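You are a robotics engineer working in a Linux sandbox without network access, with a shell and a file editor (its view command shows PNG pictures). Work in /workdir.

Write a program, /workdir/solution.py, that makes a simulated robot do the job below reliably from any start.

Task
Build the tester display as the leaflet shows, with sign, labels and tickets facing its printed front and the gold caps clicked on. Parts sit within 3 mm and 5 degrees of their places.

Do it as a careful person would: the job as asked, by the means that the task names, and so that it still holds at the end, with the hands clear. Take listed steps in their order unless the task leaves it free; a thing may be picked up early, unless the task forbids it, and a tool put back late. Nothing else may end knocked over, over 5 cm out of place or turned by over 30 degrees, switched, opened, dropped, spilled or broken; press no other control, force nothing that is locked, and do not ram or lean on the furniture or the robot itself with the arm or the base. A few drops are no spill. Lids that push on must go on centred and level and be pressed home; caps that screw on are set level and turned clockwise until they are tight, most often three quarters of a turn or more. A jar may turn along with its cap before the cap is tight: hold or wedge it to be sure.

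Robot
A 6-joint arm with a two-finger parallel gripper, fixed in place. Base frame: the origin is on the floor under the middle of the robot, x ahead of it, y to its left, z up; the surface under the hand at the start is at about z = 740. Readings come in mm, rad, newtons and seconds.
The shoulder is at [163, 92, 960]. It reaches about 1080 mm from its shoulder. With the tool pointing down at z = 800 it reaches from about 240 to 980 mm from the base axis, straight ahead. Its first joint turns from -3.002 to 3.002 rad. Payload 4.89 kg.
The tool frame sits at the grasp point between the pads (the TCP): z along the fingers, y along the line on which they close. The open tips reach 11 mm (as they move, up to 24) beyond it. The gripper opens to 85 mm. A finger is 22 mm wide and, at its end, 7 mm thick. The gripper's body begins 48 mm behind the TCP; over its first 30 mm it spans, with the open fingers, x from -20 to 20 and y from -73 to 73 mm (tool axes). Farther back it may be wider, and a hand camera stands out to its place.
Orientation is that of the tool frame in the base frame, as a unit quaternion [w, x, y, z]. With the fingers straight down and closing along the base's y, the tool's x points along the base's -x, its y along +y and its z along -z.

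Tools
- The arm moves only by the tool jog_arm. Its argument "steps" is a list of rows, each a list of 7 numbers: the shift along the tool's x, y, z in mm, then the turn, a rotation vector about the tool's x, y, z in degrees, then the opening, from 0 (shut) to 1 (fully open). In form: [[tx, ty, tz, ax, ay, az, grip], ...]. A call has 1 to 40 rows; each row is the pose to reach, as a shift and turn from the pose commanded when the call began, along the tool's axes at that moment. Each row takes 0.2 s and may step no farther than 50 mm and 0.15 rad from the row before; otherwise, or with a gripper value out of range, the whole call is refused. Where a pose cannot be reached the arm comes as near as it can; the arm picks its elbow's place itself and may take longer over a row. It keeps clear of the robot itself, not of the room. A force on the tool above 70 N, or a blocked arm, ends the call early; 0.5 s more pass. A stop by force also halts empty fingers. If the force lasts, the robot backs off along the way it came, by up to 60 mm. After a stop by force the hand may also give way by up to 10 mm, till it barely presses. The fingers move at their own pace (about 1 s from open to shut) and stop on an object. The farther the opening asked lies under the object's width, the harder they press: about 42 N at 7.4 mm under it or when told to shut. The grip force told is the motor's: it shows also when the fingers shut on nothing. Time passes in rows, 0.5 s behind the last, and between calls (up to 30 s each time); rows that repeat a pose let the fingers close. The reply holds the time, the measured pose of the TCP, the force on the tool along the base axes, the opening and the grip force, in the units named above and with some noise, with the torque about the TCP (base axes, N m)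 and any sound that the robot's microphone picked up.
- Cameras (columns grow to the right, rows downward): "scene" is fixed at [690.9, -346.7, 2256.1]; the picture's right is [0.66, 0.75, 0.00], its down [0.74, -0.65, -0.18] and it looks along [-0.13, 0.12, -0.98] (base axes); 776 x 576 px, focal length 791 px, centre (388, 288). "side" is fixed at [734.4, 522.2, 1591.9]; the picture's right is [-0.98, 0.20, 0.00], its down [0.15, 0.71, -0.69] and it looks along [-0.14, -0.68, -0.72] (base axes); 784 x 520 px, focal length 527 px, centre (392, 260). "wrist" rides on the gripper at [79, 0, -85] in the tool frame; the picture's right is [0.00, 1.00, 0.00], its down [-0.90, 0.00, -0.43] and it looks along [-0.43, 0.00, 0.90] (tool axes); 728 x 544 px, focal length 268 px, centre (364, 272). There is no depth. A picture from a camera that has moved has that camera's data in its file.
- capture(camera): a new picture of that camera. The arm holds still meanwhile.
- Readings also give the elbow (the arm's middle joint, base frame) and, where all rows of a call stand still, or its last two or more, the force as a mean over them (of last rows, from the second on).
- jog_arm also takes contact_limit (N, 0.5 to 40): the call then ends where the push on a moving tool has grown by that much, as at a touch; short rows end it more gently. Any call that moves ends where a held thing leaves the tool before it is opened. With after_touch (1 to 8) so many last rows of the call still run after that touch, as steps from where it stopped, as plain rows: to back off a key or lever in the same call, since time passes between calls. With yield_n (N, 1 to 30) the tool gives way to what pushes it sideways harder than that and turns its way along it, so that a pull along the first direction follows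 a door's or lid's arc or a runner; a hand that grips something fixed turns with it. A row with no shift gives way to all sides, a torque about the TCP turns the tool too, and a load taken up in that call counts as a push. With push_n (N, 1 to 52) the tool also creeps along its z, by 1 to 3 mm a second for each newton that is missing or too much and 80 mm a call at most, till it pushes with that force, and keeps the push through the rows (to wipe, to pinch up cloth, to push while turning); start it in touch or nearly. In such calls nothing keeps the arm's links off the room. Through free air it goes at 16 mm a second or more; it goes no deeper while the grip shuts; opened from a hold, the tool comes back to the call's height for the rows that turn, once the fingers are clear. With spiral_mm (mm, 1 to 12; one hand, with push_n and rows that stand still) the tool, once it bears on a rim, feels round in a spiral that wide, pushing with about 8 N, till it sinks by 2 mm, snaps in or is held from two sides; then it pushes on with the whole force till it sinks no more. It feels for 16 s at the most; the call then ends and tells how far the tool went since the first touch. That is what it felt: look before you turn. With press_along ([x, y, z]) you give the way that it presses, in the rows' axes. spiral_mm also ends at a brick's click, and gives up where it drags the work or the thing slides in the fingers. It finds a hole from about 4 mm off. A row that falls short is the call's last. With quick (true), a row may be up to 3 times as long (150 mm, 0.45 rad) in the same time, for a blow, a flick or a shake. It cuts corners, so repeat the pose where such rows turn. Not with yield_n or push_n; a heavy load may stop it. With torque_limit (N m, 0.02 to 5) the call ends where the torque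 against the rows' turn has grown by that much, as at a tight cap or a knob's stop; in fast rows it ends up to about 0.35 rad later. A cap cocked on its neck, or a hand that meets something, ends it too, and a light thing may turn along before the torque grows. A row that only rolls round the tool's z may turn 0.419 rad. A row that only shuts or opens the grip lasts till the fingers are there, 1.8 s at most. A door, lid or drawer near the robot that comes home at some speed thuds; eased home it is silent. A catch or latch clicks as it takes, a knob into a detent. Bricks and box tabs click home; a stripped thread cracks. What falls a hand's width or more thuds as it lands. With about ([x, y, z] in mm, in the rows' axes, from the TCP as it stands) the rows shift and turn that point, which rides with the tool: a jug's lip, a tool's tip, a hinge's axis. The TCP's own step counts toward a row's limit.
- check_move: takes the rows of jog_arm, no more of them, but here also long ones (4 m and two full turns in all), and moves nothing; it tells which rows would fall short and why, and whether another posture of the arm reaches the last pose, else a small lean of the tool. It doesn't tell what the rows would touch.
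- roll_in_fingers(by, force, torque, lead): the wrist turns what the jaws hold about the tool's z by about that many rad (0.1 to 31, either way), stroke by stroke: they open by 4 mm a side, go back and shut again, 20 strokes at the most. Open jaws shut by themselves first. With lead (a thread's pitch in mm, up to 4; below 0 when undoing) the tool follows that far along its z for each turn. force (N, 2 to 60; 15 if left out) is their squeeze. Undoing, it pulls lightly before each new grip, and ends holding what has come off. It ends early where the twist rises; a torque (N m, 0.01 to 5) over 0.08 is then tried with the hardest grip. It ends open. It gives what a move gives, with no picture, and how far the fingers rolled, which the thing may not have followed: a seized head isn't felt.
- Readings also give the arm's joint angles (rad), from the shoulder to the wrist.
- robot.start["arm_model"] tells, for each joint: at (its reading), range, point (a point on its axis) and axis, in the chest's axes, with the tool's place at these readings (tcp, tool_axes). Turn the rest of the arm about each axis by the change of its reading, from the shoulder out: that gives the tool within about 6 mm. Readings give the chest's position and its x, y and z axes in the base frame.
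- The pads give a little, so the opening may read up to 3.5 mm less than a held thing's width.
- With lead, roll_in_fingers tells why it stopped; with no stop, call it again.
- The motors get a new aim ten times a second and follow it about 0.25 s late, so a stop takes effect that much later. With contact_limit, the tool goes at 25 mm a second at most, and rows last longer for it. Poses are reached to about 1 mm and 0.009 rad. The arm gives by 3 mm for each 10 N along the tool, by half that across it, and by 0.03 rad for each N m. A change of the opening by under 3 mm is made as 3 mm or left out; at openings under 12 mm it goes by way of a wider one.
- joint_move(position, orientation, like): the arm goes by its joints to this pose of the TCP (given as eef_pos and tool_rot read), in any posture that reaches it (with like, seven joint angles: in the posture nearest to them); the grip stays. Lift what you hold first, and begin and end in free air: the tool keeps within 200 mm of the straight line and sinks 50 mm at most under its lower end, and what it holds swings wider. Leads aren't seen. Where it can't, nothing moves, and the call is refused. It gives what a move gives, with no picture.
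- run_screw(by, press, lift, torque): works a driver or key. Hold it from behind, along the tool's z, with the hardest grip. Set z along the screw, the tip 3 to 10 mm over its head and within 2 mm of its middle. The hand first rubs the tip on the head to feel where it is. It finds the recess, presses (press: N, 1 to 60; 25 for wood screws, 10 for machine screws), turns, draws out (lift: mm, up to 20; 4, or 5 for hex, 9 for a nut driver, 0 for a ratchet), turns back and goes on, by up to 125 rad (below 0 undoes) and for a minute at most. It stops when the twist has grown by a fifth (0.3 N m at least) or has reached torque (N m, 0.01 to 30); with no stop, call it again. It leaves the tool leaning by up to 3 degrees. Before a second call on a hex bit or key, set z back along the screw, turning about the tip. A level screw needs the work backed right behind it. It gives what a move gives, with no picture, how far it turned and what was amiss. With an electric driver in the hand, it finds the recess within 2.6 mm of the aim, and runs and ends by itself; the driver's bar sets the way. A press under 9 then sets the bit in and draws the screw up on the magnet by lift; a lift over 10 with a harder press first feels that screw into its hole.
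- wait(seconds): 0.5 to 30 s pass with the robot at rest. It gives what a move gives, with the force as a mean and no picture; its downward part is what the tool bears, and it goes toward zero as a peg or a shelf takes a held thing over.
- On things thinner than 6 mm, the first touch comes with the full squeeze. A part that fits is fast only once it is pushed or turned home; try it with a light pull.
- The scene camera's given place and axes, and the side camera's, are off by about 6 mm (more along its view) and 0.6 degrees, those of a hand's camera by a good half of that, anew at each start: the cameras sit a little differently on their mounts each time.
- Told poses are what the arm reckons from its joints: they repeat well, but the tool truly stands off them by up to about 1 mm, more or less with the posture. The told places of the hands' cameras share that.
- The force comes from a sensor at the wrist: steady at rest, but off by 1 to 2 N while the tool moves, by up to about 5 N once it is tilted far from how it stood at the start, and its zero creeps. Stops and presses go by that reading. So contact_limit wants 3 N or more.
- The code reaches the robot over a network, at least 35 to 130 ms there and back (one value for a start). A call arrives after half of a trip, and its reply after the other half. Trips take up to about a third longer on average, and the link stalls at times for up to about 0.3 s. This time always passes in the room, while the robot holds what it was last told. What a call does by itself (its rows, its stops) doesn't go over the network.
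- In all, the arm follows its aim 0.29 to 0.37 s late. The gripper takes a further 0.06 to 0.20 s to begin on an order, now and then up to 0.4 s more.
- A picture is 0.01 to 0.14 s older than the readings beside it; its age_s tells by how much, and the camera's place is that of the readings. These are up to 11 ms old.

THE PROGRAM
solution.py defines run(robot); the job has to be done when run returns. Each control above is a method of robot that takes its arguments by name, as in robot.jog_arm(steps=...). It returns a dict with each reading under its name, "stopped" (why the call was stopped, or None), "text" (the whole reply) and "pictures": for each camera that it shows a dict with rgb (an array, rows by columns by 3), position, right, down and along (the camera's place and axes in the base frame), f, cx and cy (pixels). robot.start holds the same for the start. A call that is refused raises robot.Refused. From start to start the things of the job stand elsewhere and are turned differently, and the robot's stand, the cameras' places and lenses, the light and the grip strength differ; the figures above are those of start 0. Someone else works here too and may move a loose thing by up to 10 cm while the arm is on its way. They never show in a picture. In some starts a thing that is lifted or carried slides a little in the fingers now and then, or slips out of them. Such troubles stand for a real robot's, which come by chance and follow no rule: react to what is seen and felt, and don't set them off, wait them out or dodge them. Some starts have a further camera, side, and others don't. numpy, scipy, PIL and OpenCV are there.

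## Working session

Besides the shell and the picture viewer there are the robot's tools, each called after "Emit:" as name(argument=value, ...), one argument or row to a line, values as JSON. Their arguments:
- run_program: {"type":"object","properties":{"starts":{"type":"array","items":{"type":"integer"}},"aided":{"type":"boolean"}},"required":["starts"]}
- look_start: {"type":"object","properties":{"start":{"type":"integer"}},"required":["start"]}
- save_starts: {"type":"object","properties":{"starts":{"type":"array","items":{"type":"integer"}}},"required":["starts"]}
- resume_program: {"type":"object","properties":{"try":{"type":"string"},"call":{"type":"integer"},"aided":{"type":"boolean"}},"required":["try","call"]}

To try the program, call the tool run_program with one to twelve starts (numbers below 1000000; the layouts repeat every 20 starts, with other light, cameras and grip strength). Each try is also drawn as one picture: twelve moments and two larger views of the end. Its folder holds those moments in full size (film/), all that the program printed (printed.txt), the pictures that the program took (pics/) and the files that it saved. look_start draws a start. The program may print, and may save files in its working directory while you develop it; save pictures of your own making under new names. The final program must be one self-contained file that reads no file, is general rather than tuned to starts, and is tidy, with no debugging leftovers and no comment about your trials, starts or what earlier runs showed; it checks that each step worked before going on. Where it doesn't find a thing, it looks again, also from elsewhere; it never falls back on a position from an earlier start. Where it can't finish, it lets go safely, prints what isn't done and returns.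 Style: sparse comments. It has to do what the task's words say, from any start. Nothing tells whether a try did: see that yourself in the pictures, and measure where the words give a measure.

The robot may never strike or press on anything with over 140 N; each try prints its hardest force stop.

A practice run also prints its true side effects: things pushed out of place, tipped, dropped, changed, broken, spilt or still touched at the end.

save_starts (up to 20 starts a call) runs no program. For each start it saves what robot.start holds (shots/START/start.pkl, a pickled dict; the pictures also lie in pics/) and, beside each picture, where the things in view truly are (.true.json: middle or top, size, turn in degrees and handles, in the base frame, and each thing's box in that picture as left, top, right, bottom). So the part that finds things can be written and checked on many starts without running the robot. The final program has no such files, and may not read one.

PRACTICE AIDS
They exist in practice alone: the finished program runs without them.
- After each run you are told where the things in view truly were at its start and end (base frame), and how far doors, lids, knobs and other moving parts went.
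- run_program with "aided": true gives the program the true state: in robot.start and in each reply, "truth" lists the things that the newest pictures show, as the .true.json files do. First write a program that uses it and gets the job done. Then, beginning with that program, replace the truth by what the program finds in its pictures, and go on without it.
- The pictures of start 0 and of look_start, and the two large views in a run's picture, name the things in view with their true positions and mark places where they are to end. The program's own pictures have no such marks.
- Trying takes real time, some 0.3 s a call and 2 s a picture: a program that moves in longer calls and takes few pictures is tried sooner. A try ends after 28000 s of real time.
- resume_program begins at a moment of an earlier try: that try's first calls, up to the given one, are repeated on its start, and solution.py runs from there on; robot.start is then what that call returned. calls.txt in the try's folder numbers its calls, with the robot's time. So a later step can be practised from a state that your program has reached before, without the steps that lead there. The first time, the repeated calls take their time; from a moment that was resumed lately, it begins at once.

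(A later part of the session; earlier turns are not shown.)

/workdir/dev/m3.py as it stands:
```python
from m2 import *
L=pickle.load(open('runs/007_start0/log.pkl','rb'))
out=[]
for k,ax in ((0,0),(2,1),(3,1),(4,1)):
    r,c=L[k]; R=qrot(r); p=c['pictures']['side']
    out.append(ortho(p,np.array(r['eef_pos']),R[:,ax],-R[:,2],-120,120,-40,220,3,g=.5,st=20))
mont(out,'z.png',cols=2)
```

View /tmp/a.png

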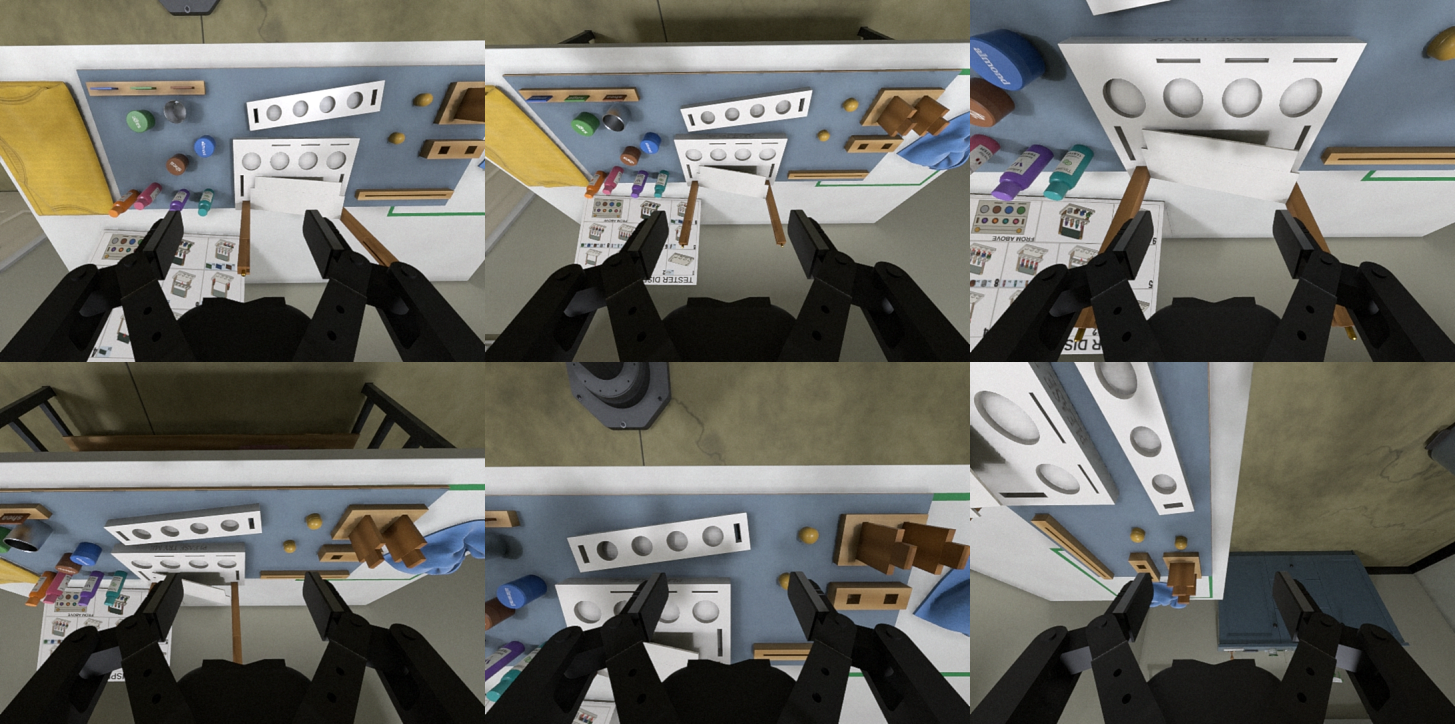

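```bash
cd /workdir; ls; ls dev; cat dev/build.sh; wc -l dev/p*.py solution.py
```

```text
__pycache__
dev
m_scene0.png
m_scene1.png
m_scene2.png
m_scene3.png
m_scene4.png
pics
runs
shots
solution.py
start0
z.png
z1.png
z2.png
z3.png
z4.png
z5.png
__pycache__
ba.py
blob_t.py
blur2.py
blur_t.py
build.sh
burn_t.py
cases.py
clean_v1.py
clean_v2.py
crop.py
crops.py
cup2.py
cup_t.py
descents.py
dims.py
drop_t.py
ed.py
ends.py
ev.sh
ev_t.py
exp.sh
final_views.py
find_t.py
grips.py
h.py
hold2_e.py
hold2_t.py
hold_t.py
inject1.py
inject2.py
inject3.py
inject4.py
inject5.py
inject6.py
inject7.py
labels.py
leaf2.py
leaf_t.py
lean_t.py
lids.py
lids2.py
lids3.py
lids4.py
lids5.py
light_t.py
lint.py
log.sh
m2.py
m3.py
m4.py
m5.py
margins.py
marks_t.py
marks_t2.py
mat_t.py
measure.py
mont.py
np_t.py
old
old10
old11
old2
old3
old4
old5
old6
old7
old8
old9
p1.py
p2.py
p3.py
p4.py
p5.py
p6.py
plans.py
rng.sh
search_t.py
self_t.py
sets.json
show.py
slides.py
surv_t.py
t.py
t1.py
t1006.py
t2.py
t283.py
t3.py
t4.py
t5.py
t6.py
t7.py
tail.py
tick.pkl
tick_d.py
tick_m.py
tick_n.py
tick_v.py
tilts.py
x0.pkl
x1.py
x2.py
x3.py
x4.py
#!/bin/bash
# [INJ=file] build.sh [clean | statefile]
cd /workdir
if [ "$1" = clean ]; then cat dev/p[1-9].py | grep -v '#dbg$' > solution.py
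else cat dev/p[1-9].py dev/tail.py $INJ > solution.py
  if [ -n "$1" ]; then echo "RESUME = '$(realpath $1)'" >> solution.py; else echo "RESUME = None" >> solution.py; fi
fi
python3 -m py_compile solution.py && wc -l solution.py
   243 dev/p1.py
   239 dev/p2.py
   566 dev/p3.py
   180 dev/p4.py
   454 dev/p5.py
   805 dev/p6.py
    24 dev/plans.py
  2659 solution.py
  5170 total
```

```bash
cd /workdir; export OMP_NUM_THREADS=1 OPENBLAS_NUM_THREADS=1; dev/build.sh clean; python3 dev/lint.py; cp solution.py dev/clean_v3.py; cat /tmp/m3.py; ls shots | wc -l; ls runs | tail -5
```

```text
2437 solution.py
unused def run
long []
exec(open('dev/h.py').read())
res=[]
for s in sorted(int(s) for s in os.listdir('shots')):
    st=pickle.load(open(f'shots/{s}/start.pkl','rb')); v=View(st['pictures']['wrist']); w=white_of(v)
    res.append((w.max(),s,w.round(),round(float((v.rgb.max(2)>253).mean()),2),round(float(blur_of(v)),2), round(float(np.std(v.rgb-cv2.medianBlur(v.rgb,3))),1)))
res.sort(key=lambda r:(r[0],r[3]))
for r in res[:6]+res[-10:]: print(r[1:])
res.sort(key=lambda r:-r[4]); print([ (r[1],r[4]) for r in res[:6]])
res.sort(key=lambda r:-r[5]/r[0]); print([ (r[1],r[5],r[0]) for r in res[:6]])
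res.sort(key=lambda r:r[2][2]/r[2][0]); print([ (r[1],r[2]) for r in res[:4]+res[-4:]])
120
044_start289
045_start289
046_start289
047_start289
048_start289
```

```bash
cd /workdir; sed -n 1,460p dev/p5.py
```

```text
# ---------------------------------------------------------------- the bench

TALLEST = 235.0
WHITE = 180.0  # the level to which white is brought in the hand camera's pictures
WRIST_RADIUS = 52.0
SIGHT = np.array([[79.0, 0.0, -85.0], [-0.17, 0.0, 0.985]])


def gap(points, solids, enough):
    """The least distance from the points to the solids, as far as it is under enough."""
    low, high = points.min(0) - enough, points.max(0) + enough
    for solid in solids:
        extent = np.abs(solid.pose[:3, :3]) @ solid.half
        if (solid.pose[:3, 3] + extent > low).all() and (solid.pose[:3, 3] - extent < high).all():
            enough = min(enough, solid.distance(points).min())
    return enough


class Bench:
    """Knows what stands where, and takes the hand and its camera from place to place in between."""

    def __init__(self, robot):
        self.robot, self.arm = robot, Arm(robot)
        self.parts = leaflet()
        self.mat = self.base = self.leaflet = None
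        self.surveyed, self.asides = False, itertools.cycle((70, -50, 130))
        self.held = self.hold = None
        self.error, self.mounts = np.eye(4), []
        self.balance = self.sharpening = None
        self.rng = np.random.default_rng(0)

    def part_of(self, kind):
        return next(part for part in self.parts if part.kind is kind)

    def standing_about(self, *but):
        return [p for p in self.parts if p.pose is not None and p is not self.held and p not in but]

    def things(self, *but):
        solids = [solid for part in self.standing_about(*but) for solid in part.solids()]
        return solids + ([] if self.base is None or BASE in but else [BASE.solids[0].at(self.base)])

    def racks(self):
        return [block(*p.kind.rack[:2], -RACK_FLOOR, p.kind.rack[2] - RACK_FLOOR).at(p.home)
                for p in self.parts if p.home is not None]

    def floors(self):
        return [MAT.solids[0].at(self.mat), block(3000, 3000, -99, -MAT_THICKNESS).at(self.mat)]

    def grounds(self):
        return self.floors() + [BASE.solids[0].at(self.base)]

    def clear_of_ground(self, points):
        """Each point's distance from table, mat and base, with the base's holes left free."""
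        on_base = apply(inv(self.base), points)
        base = np.where(BASE.over_holes(on_base), on_base[:, 2] + 18, BASE.distance(on_base))
        return np.min([base] + [solid.distance(points) for solid in self.floors()], axis=0)

    def cloths(self):
        return [block(300, 500, -MAT_THICKNESS, 25, s * (MAT_SIZE[0] / 2 + 160)).at(self.mat) for s in (-1, 1)]

    def room(self):
        """The wall and the leaning leaflet behind the mat, the cloths beside it, and the robot's stand."""
        foot, width = shift(0, MAT_SIZE[1] / 2 + 30, -MAT_THICKNESS), 1800
        if self.leaflet is not None:
            foot, width = inv(self.mat) @ self.leaflet @ shift(y=-12), LEAFLET_WIDTH + 100
        solids = [block(width, 200, 0, 380, 0, 100).at(foot @ turn(x=-27)),
                  block(3000, 200, -99, 1500, 0, WALL_Y + 100)]
        if not self.surveyed:
            solids.append(block(MAT_SIZE[0] + 40, MAT_SIZE[1] + 40, 0, TALLEST))
        stand = [drum(200, -999, -110).at(shift(*self.arm.shoulder)), drum(120, -110, 90).at(shift(*self.arm.shoulder))]
        cloths = [cloth for cloth in self.cloths()
                  if all(cloth.distance(p.pose[None, :3, 3]) > 8 + 50 * p.fallen for p in self.standing_about())]
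        return [solid.at(self.mat) for solid in solids] + cloths + stand

    def obstacles(self, *but):
        sign, solids = self.part_of(SIGN), self.room() + self.racks() + self.things(*but)
        may_hang = sign.pose is None and all(post.done for post in sign.hosts)
        return solids + [block(2 * POST_X, 30, 0, POST_TOP + 30, 0, POST_Y).at(self.base) for _ in range(may_hang)]

    def clearance(self, pose, opening, solids, enough, laden=False):
        points = hand_points(round(opening))
        if laden and self.held:
            points = np.vstack([points, apply(self.hold, self.held.kind.shape.skin)])
        wrist = gap(self.arm.posture(pose).balls, solids, enough + WRIST_RADIUS) - WRIST_RADIUS
        return gap(apply(pose, points), solids, wrist) if wrist > 0 else wrist

    def within_reach(self, pose):
        inward = unit((self.arm.shoulder - pose[:3, 3]) * (1, 1, 0))
        for _ in range(60):
            if self.arm.posture(pose).stretch > 0.965:
                pose = shift(*10 * inward) @ pose
        return pose

    def routes(self, start, goal):
        """Ways from start to goal: straight, over the top, by the front, and then any way round."""
        yield [goal]
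        top = max(start[2, 3], goal[2, 3])
        forward = -self.mat[:3, 1]
        options = itertools.product((0, 30, 70, 120, 180, 250, 330), (0, 50, 90, 150), (0, 50, 150))
        for rise, out, back in sorted(options, key=sum):
            ends = shift(*out * forward) @ start, shift(*back * forward) @ goal
            above = [self.within_reach(raised(pose, top + rise - pose[2, 3])) for pose in ends]
            yield [ends[0], *above, ends[1], goal]
        rng = np.random.default_rng(0)
        for size in np.linspace(60, 260, 300):
            ends = [raised(pose, rng.choice((0, 25, 60))) for pose in (start, goal)]
            vias = [self.within_reach(shift(*size * rng.uniform((-1, -1, 0), 1)) @ pose) for pose in ends]
            yield [ends[0], *vias, ends[1], goal]

    def travel(self, goal):
        arm, start = self.arm, self.arm.aim
        solids = self.obstacles() + self.floors()
        opening = arm.width if self.held else max(arm.width, arm.opening)
        ends = [(pose[:3, 3], self.clearance(pose, opening, solids, 18, True)) for pose in (start, goal)]
        rooms = {}

        def free(pose, widening):
            key = pose.round(2).tobytes()
            if key not in rooms:
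                reached = arm.reaches(pose, 0.01) or norm((pose - start)[:3, 3]) < 40
                rooms[key] = self.clearance(pose, opening, solids, 20, True) if reached else -np.inf
            return rooms[key] >= min(18, *(room - 1.5 + widening * norm(pose[:3, 3] - end)
                                           for end, room in ends))

        for widening, count in ((0.12, 85), (0.04, 85), (0.04, None), (0.0, None)):
            for route in itertools.islice(self.routes(start, goal), count):
                if all(free(pose, widening) for pose in route):
                    poses = [pose for a, b in zip([start] + route, route)
                             if not np.allclose(a, b, atol=1e-3) for pose in arm.sweep(a, b)]
                    if all(free(pose, widening) for pose in poses):
                        dbg(" travel", widening, count, len(poses), untwist(inv(self.mat) @ goal)[:3], [e[1] for e in ends], level=2)  #dbg
                        return arm.follow(poses)
        raise NoWay("there is no free way for the hand")

    def vantage(self, point, distance, yaw=0.0, lean=0.0):
        """A tool pose from which the camera sees a point well, or None."""
        solids = self.obstacles() + self.floors()
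        pose = frame((self.mat @ pointing_down(yaw, lean))[:3, :3])
        pose = shift(*point - apply(pose, SIGHT[0] + distance * SIGHT[1])) @ pose
        for rise in range(0, 200, 20):
            tried = self.within_reach(raised(pose, rise))
            if self.arm.reaches(tried) and self.clearance(tried, self.arm.width, solids, 25, True) >= 22:
                return tried
        return None

    def look(self):
        view = View(self.robot.capture(camera="wrist")["pictures"]["wrist"])
        if self.balance is None:
            self.balance = WHITE / white_of(view)[1] / tint_of(view, self.mat)
            self.sharpening = np.clip(2 * blur_of(view) - 0.9, 0, 2)
        detail = view.rgb - cv2.GaussianBlur(view.rgb, (0, 0), 1)
        view.rgb = np.float32(np.clip((view.rgb + self.sharpening * detail) * self.balance, 0, 255 * min(self.balance)))
        self.mounts.append(untwist(inv(self.arm.pose) @ view.told))
        view.tool = view.told @ inv(twist(np.median(self.mounts, axis=0)))
        view.camera = view.told @ self.error
        view.blockers = [solid.at(view.tool, 0.3) for solid in finger_solids(self.arm.width + 1.2)]
        dbg_view(view)  #dbg
        return view

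    def look_from(self, stations):
        views = []
        for station in stations:
            pose = self.vantage(*station)
            if pose is not None:
                with contextlib.suppress(NoWay):
                    self.travel(pose)
                    views.append(self.look())
        return views

    def overview(self, aside=0):
        side = 1 if apply(inv(self.mat), self.arm.aim[:3, 3])[0] > 0 else -1
        there = [(apply(self.mat, (side * x, aside - 40, 0)), 410) for x in (330, 110, -110, -330)]
        back = [(apply(self.mat, (side * x, aside - 30, 0)), 450, 0, 25) for x in (-270, 0, 270)]
        return self.look_from(there + back)

    def look_round(self, point, distance):
        turns = (-90, 30), (0, 30), (0, -10), (90, 30), (160, 20)
        return self.look_from([(point, distance, *turning) for turning in turns])


class Surveyor(Bench):
    """Finds the mat, the base and the parts, and the hand camera's true place."""

    def find_mat(self):
        arm, found = self.arm, []
        for camera in ("scene", "scene", "scene", "scene", "wrist"):
            found.append(find_mat(View(self.robot.capture(camera=camera)["pictures"][camera]), arm.pose[:3, 3]))
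            if found[-1][0] > 0.25:
                break
            back = shift(*40 * unit((arm.shoulder - arm.aim[:3, 3]) * (1, 1, 0)) + 50 * UP) @ arm.aim
            if arm.reaches(back) and norm(back[:2, 3] - arm.shoulder[:2]) > 330 and back[2, 3] < TABLE_Z + 560:
                arm.glide(back)
        score, mat = max(found, key=lambda match: match[0])
        dbg("mat", score, untwist(mat))  #dbg
        if score < 0.16:
            raise Trouble("the mat isn't to be seen")
        self.mat = mat @ turn(z=180 * (mat[:3, 1] @ (mat[:3, 3] - arm.shoulder) < 0))

    def find_base(self, views):
        """The base's rough pose; views gains closer ones."""
        for _ in range(2):
            base = find_plate(BASE, views, self.mat, BASE_THICKNESS, 0.25)
            middle = (self.mat if base is None else base)[:3, 3]
            views += self.look_from([(middle, 340, 90), (middle, 340, -90)])
            if base is not None:
                return standing(middle, heading(base))
        raise Trouble("the base isn't to be seen")

    def calibrate(self, views, span):
        fits = [fit(BASE, self.base, [view], (span, span, 0.7 * span, 0, 0, span / 8), (20, 20, 9, 1, 1, 2),
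                    blockers=self.things(BASE)) for view in views]
        good = [(view, pose) for view, (pose, share) in zip(views, fits) if share > 0.5]
        dbg("calibration shares", [share for _, share in fits])  #dbg
        if len(good) < 3:
            raise Trouble("the base isn't seen well enough")
        self.error, self.base = calibrate(*zip(*good), self.base)
        dbg("calibration", untwist(self.error), untwist(self.base))  #dbg
        self.mat[2, 3] = self.base[2, 3] - BASE_THICKNESS
        for view in views:
            view.camera = view.told @ self.error

    def survey(self):
        self.surveyed, self.base = False, None
        for part in self.parts:
            part.pose = part.home = None
        self.find_mat()
        views = self.overview()
        self.base = self.find_base(views)
        self.calibrate(views, 12)
        self.mat, _ = fit(MAT, self.mat, views, (40, 40, 0, 0, 0, 4), (50, 50, 0, 0, 0, 5),
                          blockers=self.things())
        self.leaflet = find_leaflet(views, self.mat)
        order = (SHELF, POST, SIGN, TESTER, SUPPORT, POT, CAP, TICKET, CUP)
        for part in sorted(self.parts, key=lambda p: order.index(p.kind)):
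            pose, score = self.locate(part, views)
            part.pose = pose if score > 0.42 else None
        self.surveyed = all(part.pose is not None for part in self.parts if part.kind is POST)
        middle = self.base[:3, 3]
        views += self.look_from([(middle, 200, -90), (middle, 230, 0, 25), (middle, 190, 0, -10),
                                 (middle, 200, 90), (middle, 220, 170, -15)])
        self.calibrate(views, 3)
        for part in self.standing_about():
            part.pose = self.facing(part, self.refit(part, part.pose, views, 2)[0], views)
            if part.kind.rack:
                part.home = standing(part.pose[:3, 3], heading(part.pose))
        self.find_missing(views)
        self.surveyed = True

    def survey_again(self):
        """Looks whether the base and the loose parts are still where they were, and finds them if not."""
        views = self.overview()
        try:
            self.follow_base(views)
        except Trouble:
            self.move_base(self.find_base(views))
            self.follow_base(views, 6)
        for part in self.standing_about():
            if not part.done:
                pose, score = self.rate(part, part.pose, views, 3)
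                dbg("again", part.name, score, level=1 + (score > 0.7))  #dbg
                if score < 0.55 or norm((pose - part.pose)[:3, 3]) > 3:
                    part.lose()
        self.find_missing(views)

    def find_missing(self, views):
        for part in self.parts:
            if part.pose is None:
                part.pose = self.search(part, views)
        if any(part.pose is None for part in self.parts):
            views = views + self.overview(next(self.asides))
            for part in self.parts:
                if part.pose is None:
                    part.pose = self.search(part, views)

    def move_base(self, base):
        for part in self.parts:
            if part.done:
                part.pose = base @ inv(self.base) @ part.pose
        self.base = base

    def follow_base(self, views, span=3):
        hiding = self.held.solids() if self.held else []
        base, share = fit(BASE, self.base, views, (span, span, 0, 0, 0, span / 6), (5, 5, 1, 0, 0, 1),
                          blockers=self.things(BASE) + hiding)
        dbg("base", untwist(inv(self.base) @ base), share, level=1 + (share > 0.8))  #dbg
        covered = any(part.pose is None for part in self.parts if part.kind in (SIGN, SHELF))
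        if share < (0.33 if covered else 0.5):
            raise Trouble("the base isn't where it was")
        self.move_base(base)

    def refit(self, part, pose, views, span):
        """A loose part's pose and the share of its outline that is borne out."""
        kind, askew = part.kind, tilt(pose) > 3
        yaw = 0 if kind.round and tilt(pose) < 8 else 10
        loose = np.array([30, 30, 0.6, 0, 0, yaw])
        spans = np.array([span, span, 0, 0, 0, min(span, yaw, 6)])
        racked = kind.rack and tilt(pose) < 8
        if kind is SIGN and racked:
            loose[3], spans[3] = 3, 4 * (span < 6)
        elif len(views) > 2 and askew:
            loose[2:5] = 4, 8, 8
        axes = standing(apply(pose, kind.shape.middle * (tilt(pose) > 20)), heading(pose))
        pose, share = fit(kind.shape, pose, views, spans, loose, axes,
                          blockers=self.things(part) + ([] if racked else self.racks()),
                          floor=self.mat[2, 3] + kind.rack[2] + 1 if racked else part.veil(pose))
        return self.rested(part, pose), share

    def rested(self, part, pose):
        """The pose of a fallen part, put right on the surface that it lies on."""
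        if tilt(pose) < 20:
            return pose
        shape, up = part.kind.shape, pose[2, :3]
        if norm(up - up.round()) * shape.radius < 1.5 and not part.kind.round:
            pose = pose @ shift(*shape.middle) @ turn(*np.degrees(np.cross(up.round(), up))) @ shift(*-shape.middle)
        air = gap(apply(pose, shape.skin), self.grounds(), 9)
        return raised(pose, -air * (abs(air) < 2))

    def rate(self, part, guess, views, span):
        pose, share = self.refit(part, guess, views, span)
        return pose, share * min(1.0, 0.4 + colour_share(part, pose, views, self.things(part)))

    def guesses(self, part, views):
        """Poses in which a part may be standing on the mat or in its rack."""
        kind, others = part.kind, self.things(part)
        if kind is SHELF:
            levels = (0, BASE_THICKNESS) if self.surveyed else (0,)
            return [find_plate(kind.shape, views, self.mat, level, 0.0, others) for level in levels]
        drawings = [] if self.leaflet is None else [self.room()[0].at(np.eye(4), -18)]
        poses = [pose for pose in colour_peaks(kind, part.colour, views, self.mat)
                 if gap(apply(pose, [(0, 0, 12)]), others + drawings, 9) > 6
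                 and sum(view.shows(apply(pose, kind.core), others).mean() > 0.6 for view in views) > 1][:8]
        if kind is SIGN:
            poses += [pose @ shift(y=-2) @ turn(x=-3) for pose in poses]
            poses += [find_face_down(views, self.base, others)] if part.last_seen is not None else []
        if kind is POT:
            for pose in list(poses):
                on_mat = apply(inv(self.mat), pose[:3, 3])
                over = np.abs(on_mat[:2]) - np.array(MAT_SIZE) / 2
                if over.max() > -5:
                    out = np.sign(on_mat) * np.r_[over == over.max(), 0]
                    poses.append(pose @ shift(*-5 * out - 4 * UP) @ turn(*14 * np.cross(UP, out)))
                    poses.append(raised(pose, -MAT_THICKNESS))
        return poses

    def locate(self, part, views):
        """The pose of a part that stands upright, and how well the views bear it out."""
        pose, score = None, 0.0
        for guess in self.guesses(part, views):
            if guess is not None and score < 0.85:
                pose, score = max((pose, score), self.rate(part, guess, views, 9), key=lambda f: f[1])
        dbg("located", part.name, None if pose is None else untwist(inv(self.mat) @ pose), score)  #dbg
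        return None if pose is None else self.facing(part, pose, views), score

    def alike(self, part):
        """For each of a part's colours the other things that may show it."""
        table = [(3000, 1000, -10, -9, 0, s * (MAT_SIZE[1] / 2 + 498)) for s in (-1, 1)]
        table += [(1000, 3000, -10, -9, s * (MAT_SIZE[0] / 2 + 498)) for s in (-1, 1)]
        small = self.things(part, BASE, self.part_of(SHELF))
        others = {"white": self.things(part) + [block(*piece).at(self.mat) for piece in table],
                  "wood": small + self.racks(), "gold": small + self.cloths()}
        return {colour: [solid.at(np.eye(4), 1) for solid in others.get(colour, small)]
                for colour in part.colours}

    def scrutinise(self, part, views, around):
        """The pose of a part that lies in any way around a point, and how well close views bear it out."""
        kind, about = part.kind, self.things(part) + self.racks()
        under = circle(kind.shape.radius, 0)[:, :3] + around * (1, 1, 0)
        floor = next(z for z in self.mat[2, 3] + np.arange(-10, 30) if self.clear_of_ground(under + z * UP).max() > 0)
        likeness = Likeness(part, views, self.alike(part), about, around, floor - 1, self.grounds()[-1])
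        twins = np.array([kind.twin(*twin) for twin in kind.twins])
        swing = 180 / kind.shape.radius
        span = np.array([1.5, 1.5, 1.5 + kind.shape.height / 40, swing, swing, 0 if kind.round else 2])

        def judged(pose, handicap, span):
            pose, share = fit(kind.shape, pose, views, span, 2 * span, pose @ shift(*kind.shape.middle),
                              blockers=about, floor=part.veil(pose))
            skin = apply(pose, kind.shape.skin)
            colours = likeness.colours(pose[None, :3, :3], apply(pose, [kind.shape.middle]), None)[0]
            marked = marks(part, pose, views, about)
            share += np.clip(marked, -0.1, 0.1)
            dbg("  fit", tilt(pose), share, colours, gap(skin, about + self.floors(), 9), level=2)  #dbg
            rests = gap(skin, about + self.floors(), 9) < 4 and self.clear_of_ground(skin).min() > -3
            blank = kind is SIGN and pose[2, 1] > 0.99 and skin[:, 2].min() > self.base[2, 3] - 3
            trusted = blank or part.at_home(pose) or kind is TICKET and marked > 0.2
            return (rests * (share + colours / 2 - handicap), pose,
                    share * min(1.0, (1 if trusted else 0.5) + 1.5 * colours))

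        guesses = [(pose, 0.04 * tipping) for tipping in (0, 1) for pose in likeness.likely_poses(twins, tipping)]
        guesses += [(pose, 0) for pose in (part.pose, self.base @ part.place)
                    if pose is not None and norm(apply(pose, kind.shape.middle) - around) < kind.shape.radius + 20]
        found = [judged(pose @ twin, handicap, span) for (pose, handicap), twin in itertools.product(guesses, twins)]
        found.sort(key=lambda f: -f[0])
        found += [judged(pose, 0.04, 2.5 * span) for _, pose, share in found[:2] if share < 0.75]
        worth, pose, share = max(found, key=lambda f: f[0], default=(0, None, 0))
        if worth <= 0:
            return None, 0.0
        if tilt(pose) < 3:
            pose = standing(pose[:3, 3], heading(pose))
        dbg("searched", part.name, apply(inv(self.mat) @ pose, kind.shape.middle), tilt(pose), share)  #dbg
        return self.rested(part, self.facing(part, pose, views)), share

    def look_closely(self, part, point):
        views, part.doubted = self.look_round(point, 150 + part.kind.shape.radius), True
        dbg_state(self, "searched " + part.name, middle=point, close=len(views))  #dbg
        return self.scrutinise(part, views, point) if len(views) > 1 else (None, 0.0)

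    def whereabouts(self, part, views):
        """Places at which a part's colour shows in views from afar, the likeliest first."""
        alike = self.alike(part)
        hiding = self.grounds() + self.room()
        hiding += [solid.at(np.eye(4), 2) for solid in self.things(part, BASE) + self.racks()]
        floors = self.grounds() + self.racks()
        floors += [solid for other in self.standing_about() if other.kind is SHELF for solid in other.solids()]
        images = [np.max([evidence(view, colour, alike[colour]) for colour in part.own_colours], axis=0)
                  for view in views]
        near = self.base[:3, 3] if part.last_seen is None else part.last_seen
        return blobs(part.kind.shape, views, images, self.mat, hiding, floors, near)

    def search(self, part, views):
        """The pose of a part that may stand or lie anywhere, or None."""
        upright, score = self.locate(part, views)
        places = self.whereabouts(part, views)[:3]
        if score > 0.42:
            part.pose = upright
            places.insert(0, apply(upright, part.kind.shape.middle))
        if part.last_seen is not None:
            places.append(np.r_[part.last_seen[:2], self.base[2, 3]])
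        best = (upright, score - 0.1)
        for i, place in enumerate(places):
            if all(norm(place - other) > 0.6 * part.kind.shape.radius for other in places[:i]):
                best = max(best, self.look_closely(part, place), key=lambda found: found[1])
                if best[1] > 0.66:
                    break
        return best[0] if best[1] > 0.55 else None

    def facing(self, part, pose, views):
        """A part's pose, turned as its groove or its print shows."""
        kind, others = part.kind, self.things(part)
        if kind is TESTER and tilt(pose) < 20:
            return pose @ turn(z=label_turn(pose, views, others))
        if kind is POT and tilt(pose) < 20:
            for view in sorted(views, key=lambda v: norm(v.camera[:3, 3] - pose[:3, 3])):
                angle = lettering_turn(part, pose, view)
                if angle is not None:
                    return pose @ turn(z=angle)
        if kind.round:
            return pose
        near = [view for view in views if kind is POST or norm(view.camera[:3, 3] - pose[:3, 3]) < 260]
        poses = [pose @ kind.twin(*twin) for twin in (kind.twins if kind is TICKET else ((0, 0), (0, 180)))]
        scores = [marks(part, twin, near, others + self.racks()) for twin in poses]
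        dbg("marks", part.name, scores, level=1 + (scores[0] > max(scores) - 0.02))  #dbg
        return poses[np.argmax(scores)] if max(scores) > scores[0] + 0.09 else pose
```

Emit:
save_starts(
  starts=[1100,1101,1102,1103,1104,1105,1106,1107,1108,1109,1110,1111,1112,1113,1114,1115,1116,1117,1118,1119],
)

```text
shots/1100: start.pkl, pics/000_scene.true.json, pics/000_wrist.true.json, pics/000_side.true.json
shots/1101: start.pkl, pics/000_scene.true.json, pics/000_wrist.true.json, pics/000_side.true.json
shots/1102: start.pkl, pics/000_scene.true.json, pics/000_wrist.true.json, pics/000_side.true.json
shots/1103: start.pkl, pics/000_scene.true.json, pics/000_wrist.true.json, pics/000_side.true.json
shots/1104: start.pkl, pics/000_scene.true.json, pics/000_wrist.true.json, pics/000_side.true.json
shots/1105: start.pkl, pics/000_scene.true.json, pics/000_wrist.true.json, pics/000_side.true.json
shots/1106: start.pkl, pics/000_scene.true.json, pics/000_wrist.true.json, pics/000_side.true.json
shots/1107: start.pkl, pics/000_scene.true.json, pics/000_wrist.true.json, pics/000_side.true.json
shots/1108: start.pkl, pics/000_scene.true.json, pics/000_wrist.true.json, pics/000_side.true.json
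shots/1109: start.pkl, pics/000_scene.true.json, pics/000_wrist.true.json, pics/000_side.true.json
shots/1110: start.pkl, pics/000_scene.true.json, pics/000_wrist.true.json, pics/000_side.true.json
shots/1111: start.pkl, pics/000_scene.true.json, pics/000_wrist.true.json, pics/000_side.true.json
shots/1112: start.pkl, pics/000_scene.true.json, pics/000_wrist.true.json, pics/000_side.true.json
shots/1113: start.pkl, pics/000_scene.true.json, pics/000_wrist.true.json, pics/000_side.true.json
shots/1114: start.pkl, pics/000_scene.true.json, pics/000_wrist.true.json, pics/000_side.true.json
shots/1115: start.pkl, pics/000_scene.true.json, pics/000_wrist.true.json, pics/000_side.true.json
shots/1116: start.pkl, pics/000_scene.true.json, pics/000_wrist.true.json, pics/000_side.true.json
shots/1117: start.pkl, pics/000_scene.true.json, pics/000_wrist.true.json, pics/000_side.true.json
shots/1118: start.pkl, pics/000_scene.true.json, pics/000_wrist.true.json, pics/000_side.true.json
shots/1119: start.pkl, pics/000_scene.true.json, pics/000_wrist.true.json, pics/000_side.true.json
```

Emit:
save_starts(
  starts=[1120,1121,1122,1123,1124,1125,1126,1127,1128,1129,1130,1131,1132,1133,1134,1135,1136,1137,1138,1139],
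)

```text
shots/1120: start.pkl, pics/000_scene.true.json, pics/000_wrist.true.json, pics/000_side.true.json
shots/1121: start.pkl, pics/000_scene.true.json, pics/000_wrist.true.json, pics/000_side.true.json
shots/1122: start.pkl, pics/000_scene.true.json, pics/000_wrist.true.json, pics/000_side.true.json
shots/1123: start.pkl, pics/000_scene.true.json, pics/000_wrist.true.json, pics/000_side.true.json
shots/1124: start.pkl, pics/000_scene.true.json, pics/000_wrist.true.json, pics/000_side.true.json
shots/1125: start.pkl, pics/000_scene.true.json, pics/000_wrist.true.json, pics/000_side.true.json
shots/1126: start.pkl, pics/000_scene.true.json, pics/000_wrist.true.json, pics/000_side.true.json
shots/1127: start.pkl, pics/000_scene.true.json, pics/000_wrist.true.json, pics/000_side.true.json
shots/1128: start.pkl, pics/000_scene.true.json, pics/000_wrist.true.json, pics/000_side.true.json
shots/1129: start.pkl, pics/000_scene.true.json, pics/000_wrist.true.json, pics/000_side.true.json
shots/1130: start.pkl, pics/000_scene.true.json, pics/000_wrist.true.json, pics/000_side.true.json
shots/1131: start.pkl, pics/000_scene.true.json, pics/000_wrist.true.json, pics/000_side.true.json
shots/1132: start.pkl, pics/000_scene.true.json, pics/000_wrist.true.json, pics/000_side.true.json
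shots/1133: start.pkl, pics/000_scene.true.json, pics/000_wrist.true.json, pics/000_side.true.json
shots/1134: start.pkl, pics/000_scene.true.json, pics/000_wrist.true.json, pics/000_side.true.json
shots/1135: start.pkl, pics/000_scene.true.json, pics/000_wrist.true.json, pics/000_side.true.json
shots/1136: start.pkl, pics/000_scene.true.json, pics/000_wrist.true.json, pics/000_side.true.json
shots/1137: start.pkl, pics/000_scene.true.json, pics/000_wrist.true.json, pics/000_side.true.json
shots/1138: start.pkl, pics/000_scene.true.json, pics/000_wrist.true.json, pics/000_side.true.json
shots/1139: start.pkl, pics/000_scene.true.json, pics/000_wrist.true.json, pics/000_side.true.json
```

Emit:
save_starts(
  starts=[1140,1141,1142,1143,1144,1145,1146,1147,1148,1149,1150,1151,1152,1153,1154,1155,1156,1157,1158,1159],
)

```text
shots/1140: start.pkl, pics/000_scene.true.json, pics/000_wrist.true.json, pics/000_side.true.json
shots/1141: start.pkl, pics/000_scene.true.json, pics/000_wrist.true.json, pics/000_side.true.json
shots/1142: start.pkl, pics/000_scene.true.json, pics/000_wrist.true.json, pics/000_side.true.json
shots/1143: start.pkl, pics/000_scene.true.json, pics/000_wrist.true.json, pics/000_side.true.json
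shots/1144: start.pkl, pics/000_scene.true.json, pics/000_wrist.true.json, pics/000_side.true.json
shots/1145: start.pkl, pics/000_scene.true.json, pics/000_wrist.true.json, pics/000_side.true.json
shots/1146: start.pkl, pics/000_scene.true.json, pics/000_wrist.true.json, pics/000_side.true.json
shots/1147: start.pkl, pics/000_scene.true.json, pics/000_wrist.true.json, pics/000_side.true.json
shots/1148: start.pkl, pics/000_scene.true.json, pics/000_wrist.true.json, pics/000_side.true.json
shots/1149: start.pkl, pics/000_scene.true.json, pics/000_wrist.true.json, pics/000_side.true.json
shots/1150: start.pkl, pics/000_scene.true.json, pics/000_wrist.true.json, pics/000_side.true.json
shots/1151: start.pkl, pics/000_scene.true.json, pics/000_wrist.true.json, pics/000_side.true.json
shots/1152: start.pkl, pics/000_scene.true.json, pics/000_wrist.true.json, pics/000_side.true.json
shots/1153: start.pkl, pics/000_scene.true.json, pics/000_wrist.true.json, pics/000_side.true.json
shots/1154: start.pkl, pics/000_scene.true.json, pics/000_wrist.true.json, pics/000_side.true.json
shots/1155: start.pkl, pics/000_scene.true.json, pics/000_wrist.true.json, pics/000_side.true.json
shots/1156: start.pkl, pics/000_scene.true.json, pics/000_wrist.true.json, pics/000_side.true.json
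shots/1157: start.pkl, pics/000_scene.true.json, pics/000_wrist.true.json, pics/000_side.true.json
shots/1158: start.pkl, pics/000_scene.true.json, pics/000_wrist.true.json, pics/000_side.true.json
shots/1159: start.pkl, pics/000_scene.true.json, pics/000_wrist.true.json, pics/000_side.true.json
```

Emit:
save_starts(
  starts=[1160,1161,1162,1163,1164,1165,1166,1167,1168,1169,1170,1171,1172,1173,1174,1175,1176,1177,1178,1179],
)

```text
shots/1160: start.pkl, pics/000_scene.true.json, pics/000_wrist.true.json, pics/000_side.true.json
shots/1161: start.pkl, pics/000_scene.true.json, pics/000_wrist.true.json, pics/000_side.true.json
shots/1162: start.pkl, pics/000_scene.true.json, pics/000_wrist.true.json, pics/000_side.true.json
shots/1163: start.pkl, pics/000_scene.true.json, pics/000_wrist.true.json, pics/000_side.true.json
shots/1164: start.pkl, pics/000_scene.true.json, pics/000_wrist.true.json, pics/000_side.true.json
shots/1165: start.pkl, pics/000_scene.true.json, pics/000_wrist.true.json, pics/000_side.true.json
shots/1166: start.pkl, pics/000_scene.true.json, pics/000_wrist.true.json, pics/000_side.true.json
shots/1167: start.pkl, pics/000_scene.true.json, pics/000_wrist.true.json, pics/000_side.true.json
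shots/1168: start.pkl, pics/000_scene.true.json, pics/000_wrist.true.json, pics/000_side.true.json
shots/1169: start.pkl, pics/000_scene.true.json, pics/000_wrist.true.json, pics/000_side.true.json
shots/1170: start.pkl, pics/000_scene.true.json, pics/000_wrist.true.json, pics/000_side.true.json
shots/1171: start.pkl, pics/000_scene.true.json, pics/000_wrist.true.json, pics/000_side.true.json
shots/1172: start.pkl, pics/000_scene.true.json, pics/000_wrist.true.json, pics/000_side.true.json
shots/1173: start.pkl, pics/000_scene.true.json, pics/000_wrist.true.json, pics/000_side.true.json
shots/1174: start.pkl, pics/000_scene.true.json, pics/000_wrist.true.json, pics/000_side.true.json
shots/1175: start.pkl, pics/000_scene.true.json, pics/000_wrist.true.json, pics/000_side.true.json
shots/1176: start.pkl, pics/000_scene.true.json, pics/000_wrist.true.json, pics/000_side.true.json
shots/1177: start.pkl, pics/000_scene.true.json, pics/000_wrist.true.json, pics/000_side.true.json
shots/1178: start.pkl, pics/000_scene.true.json, pics/000_wrist.true.json, pics/000_side.true.json
shots/1179: start.pkl, pics/000_scene.true.json, pics/000_wrist.true.json, pics/000_side.true.json
```

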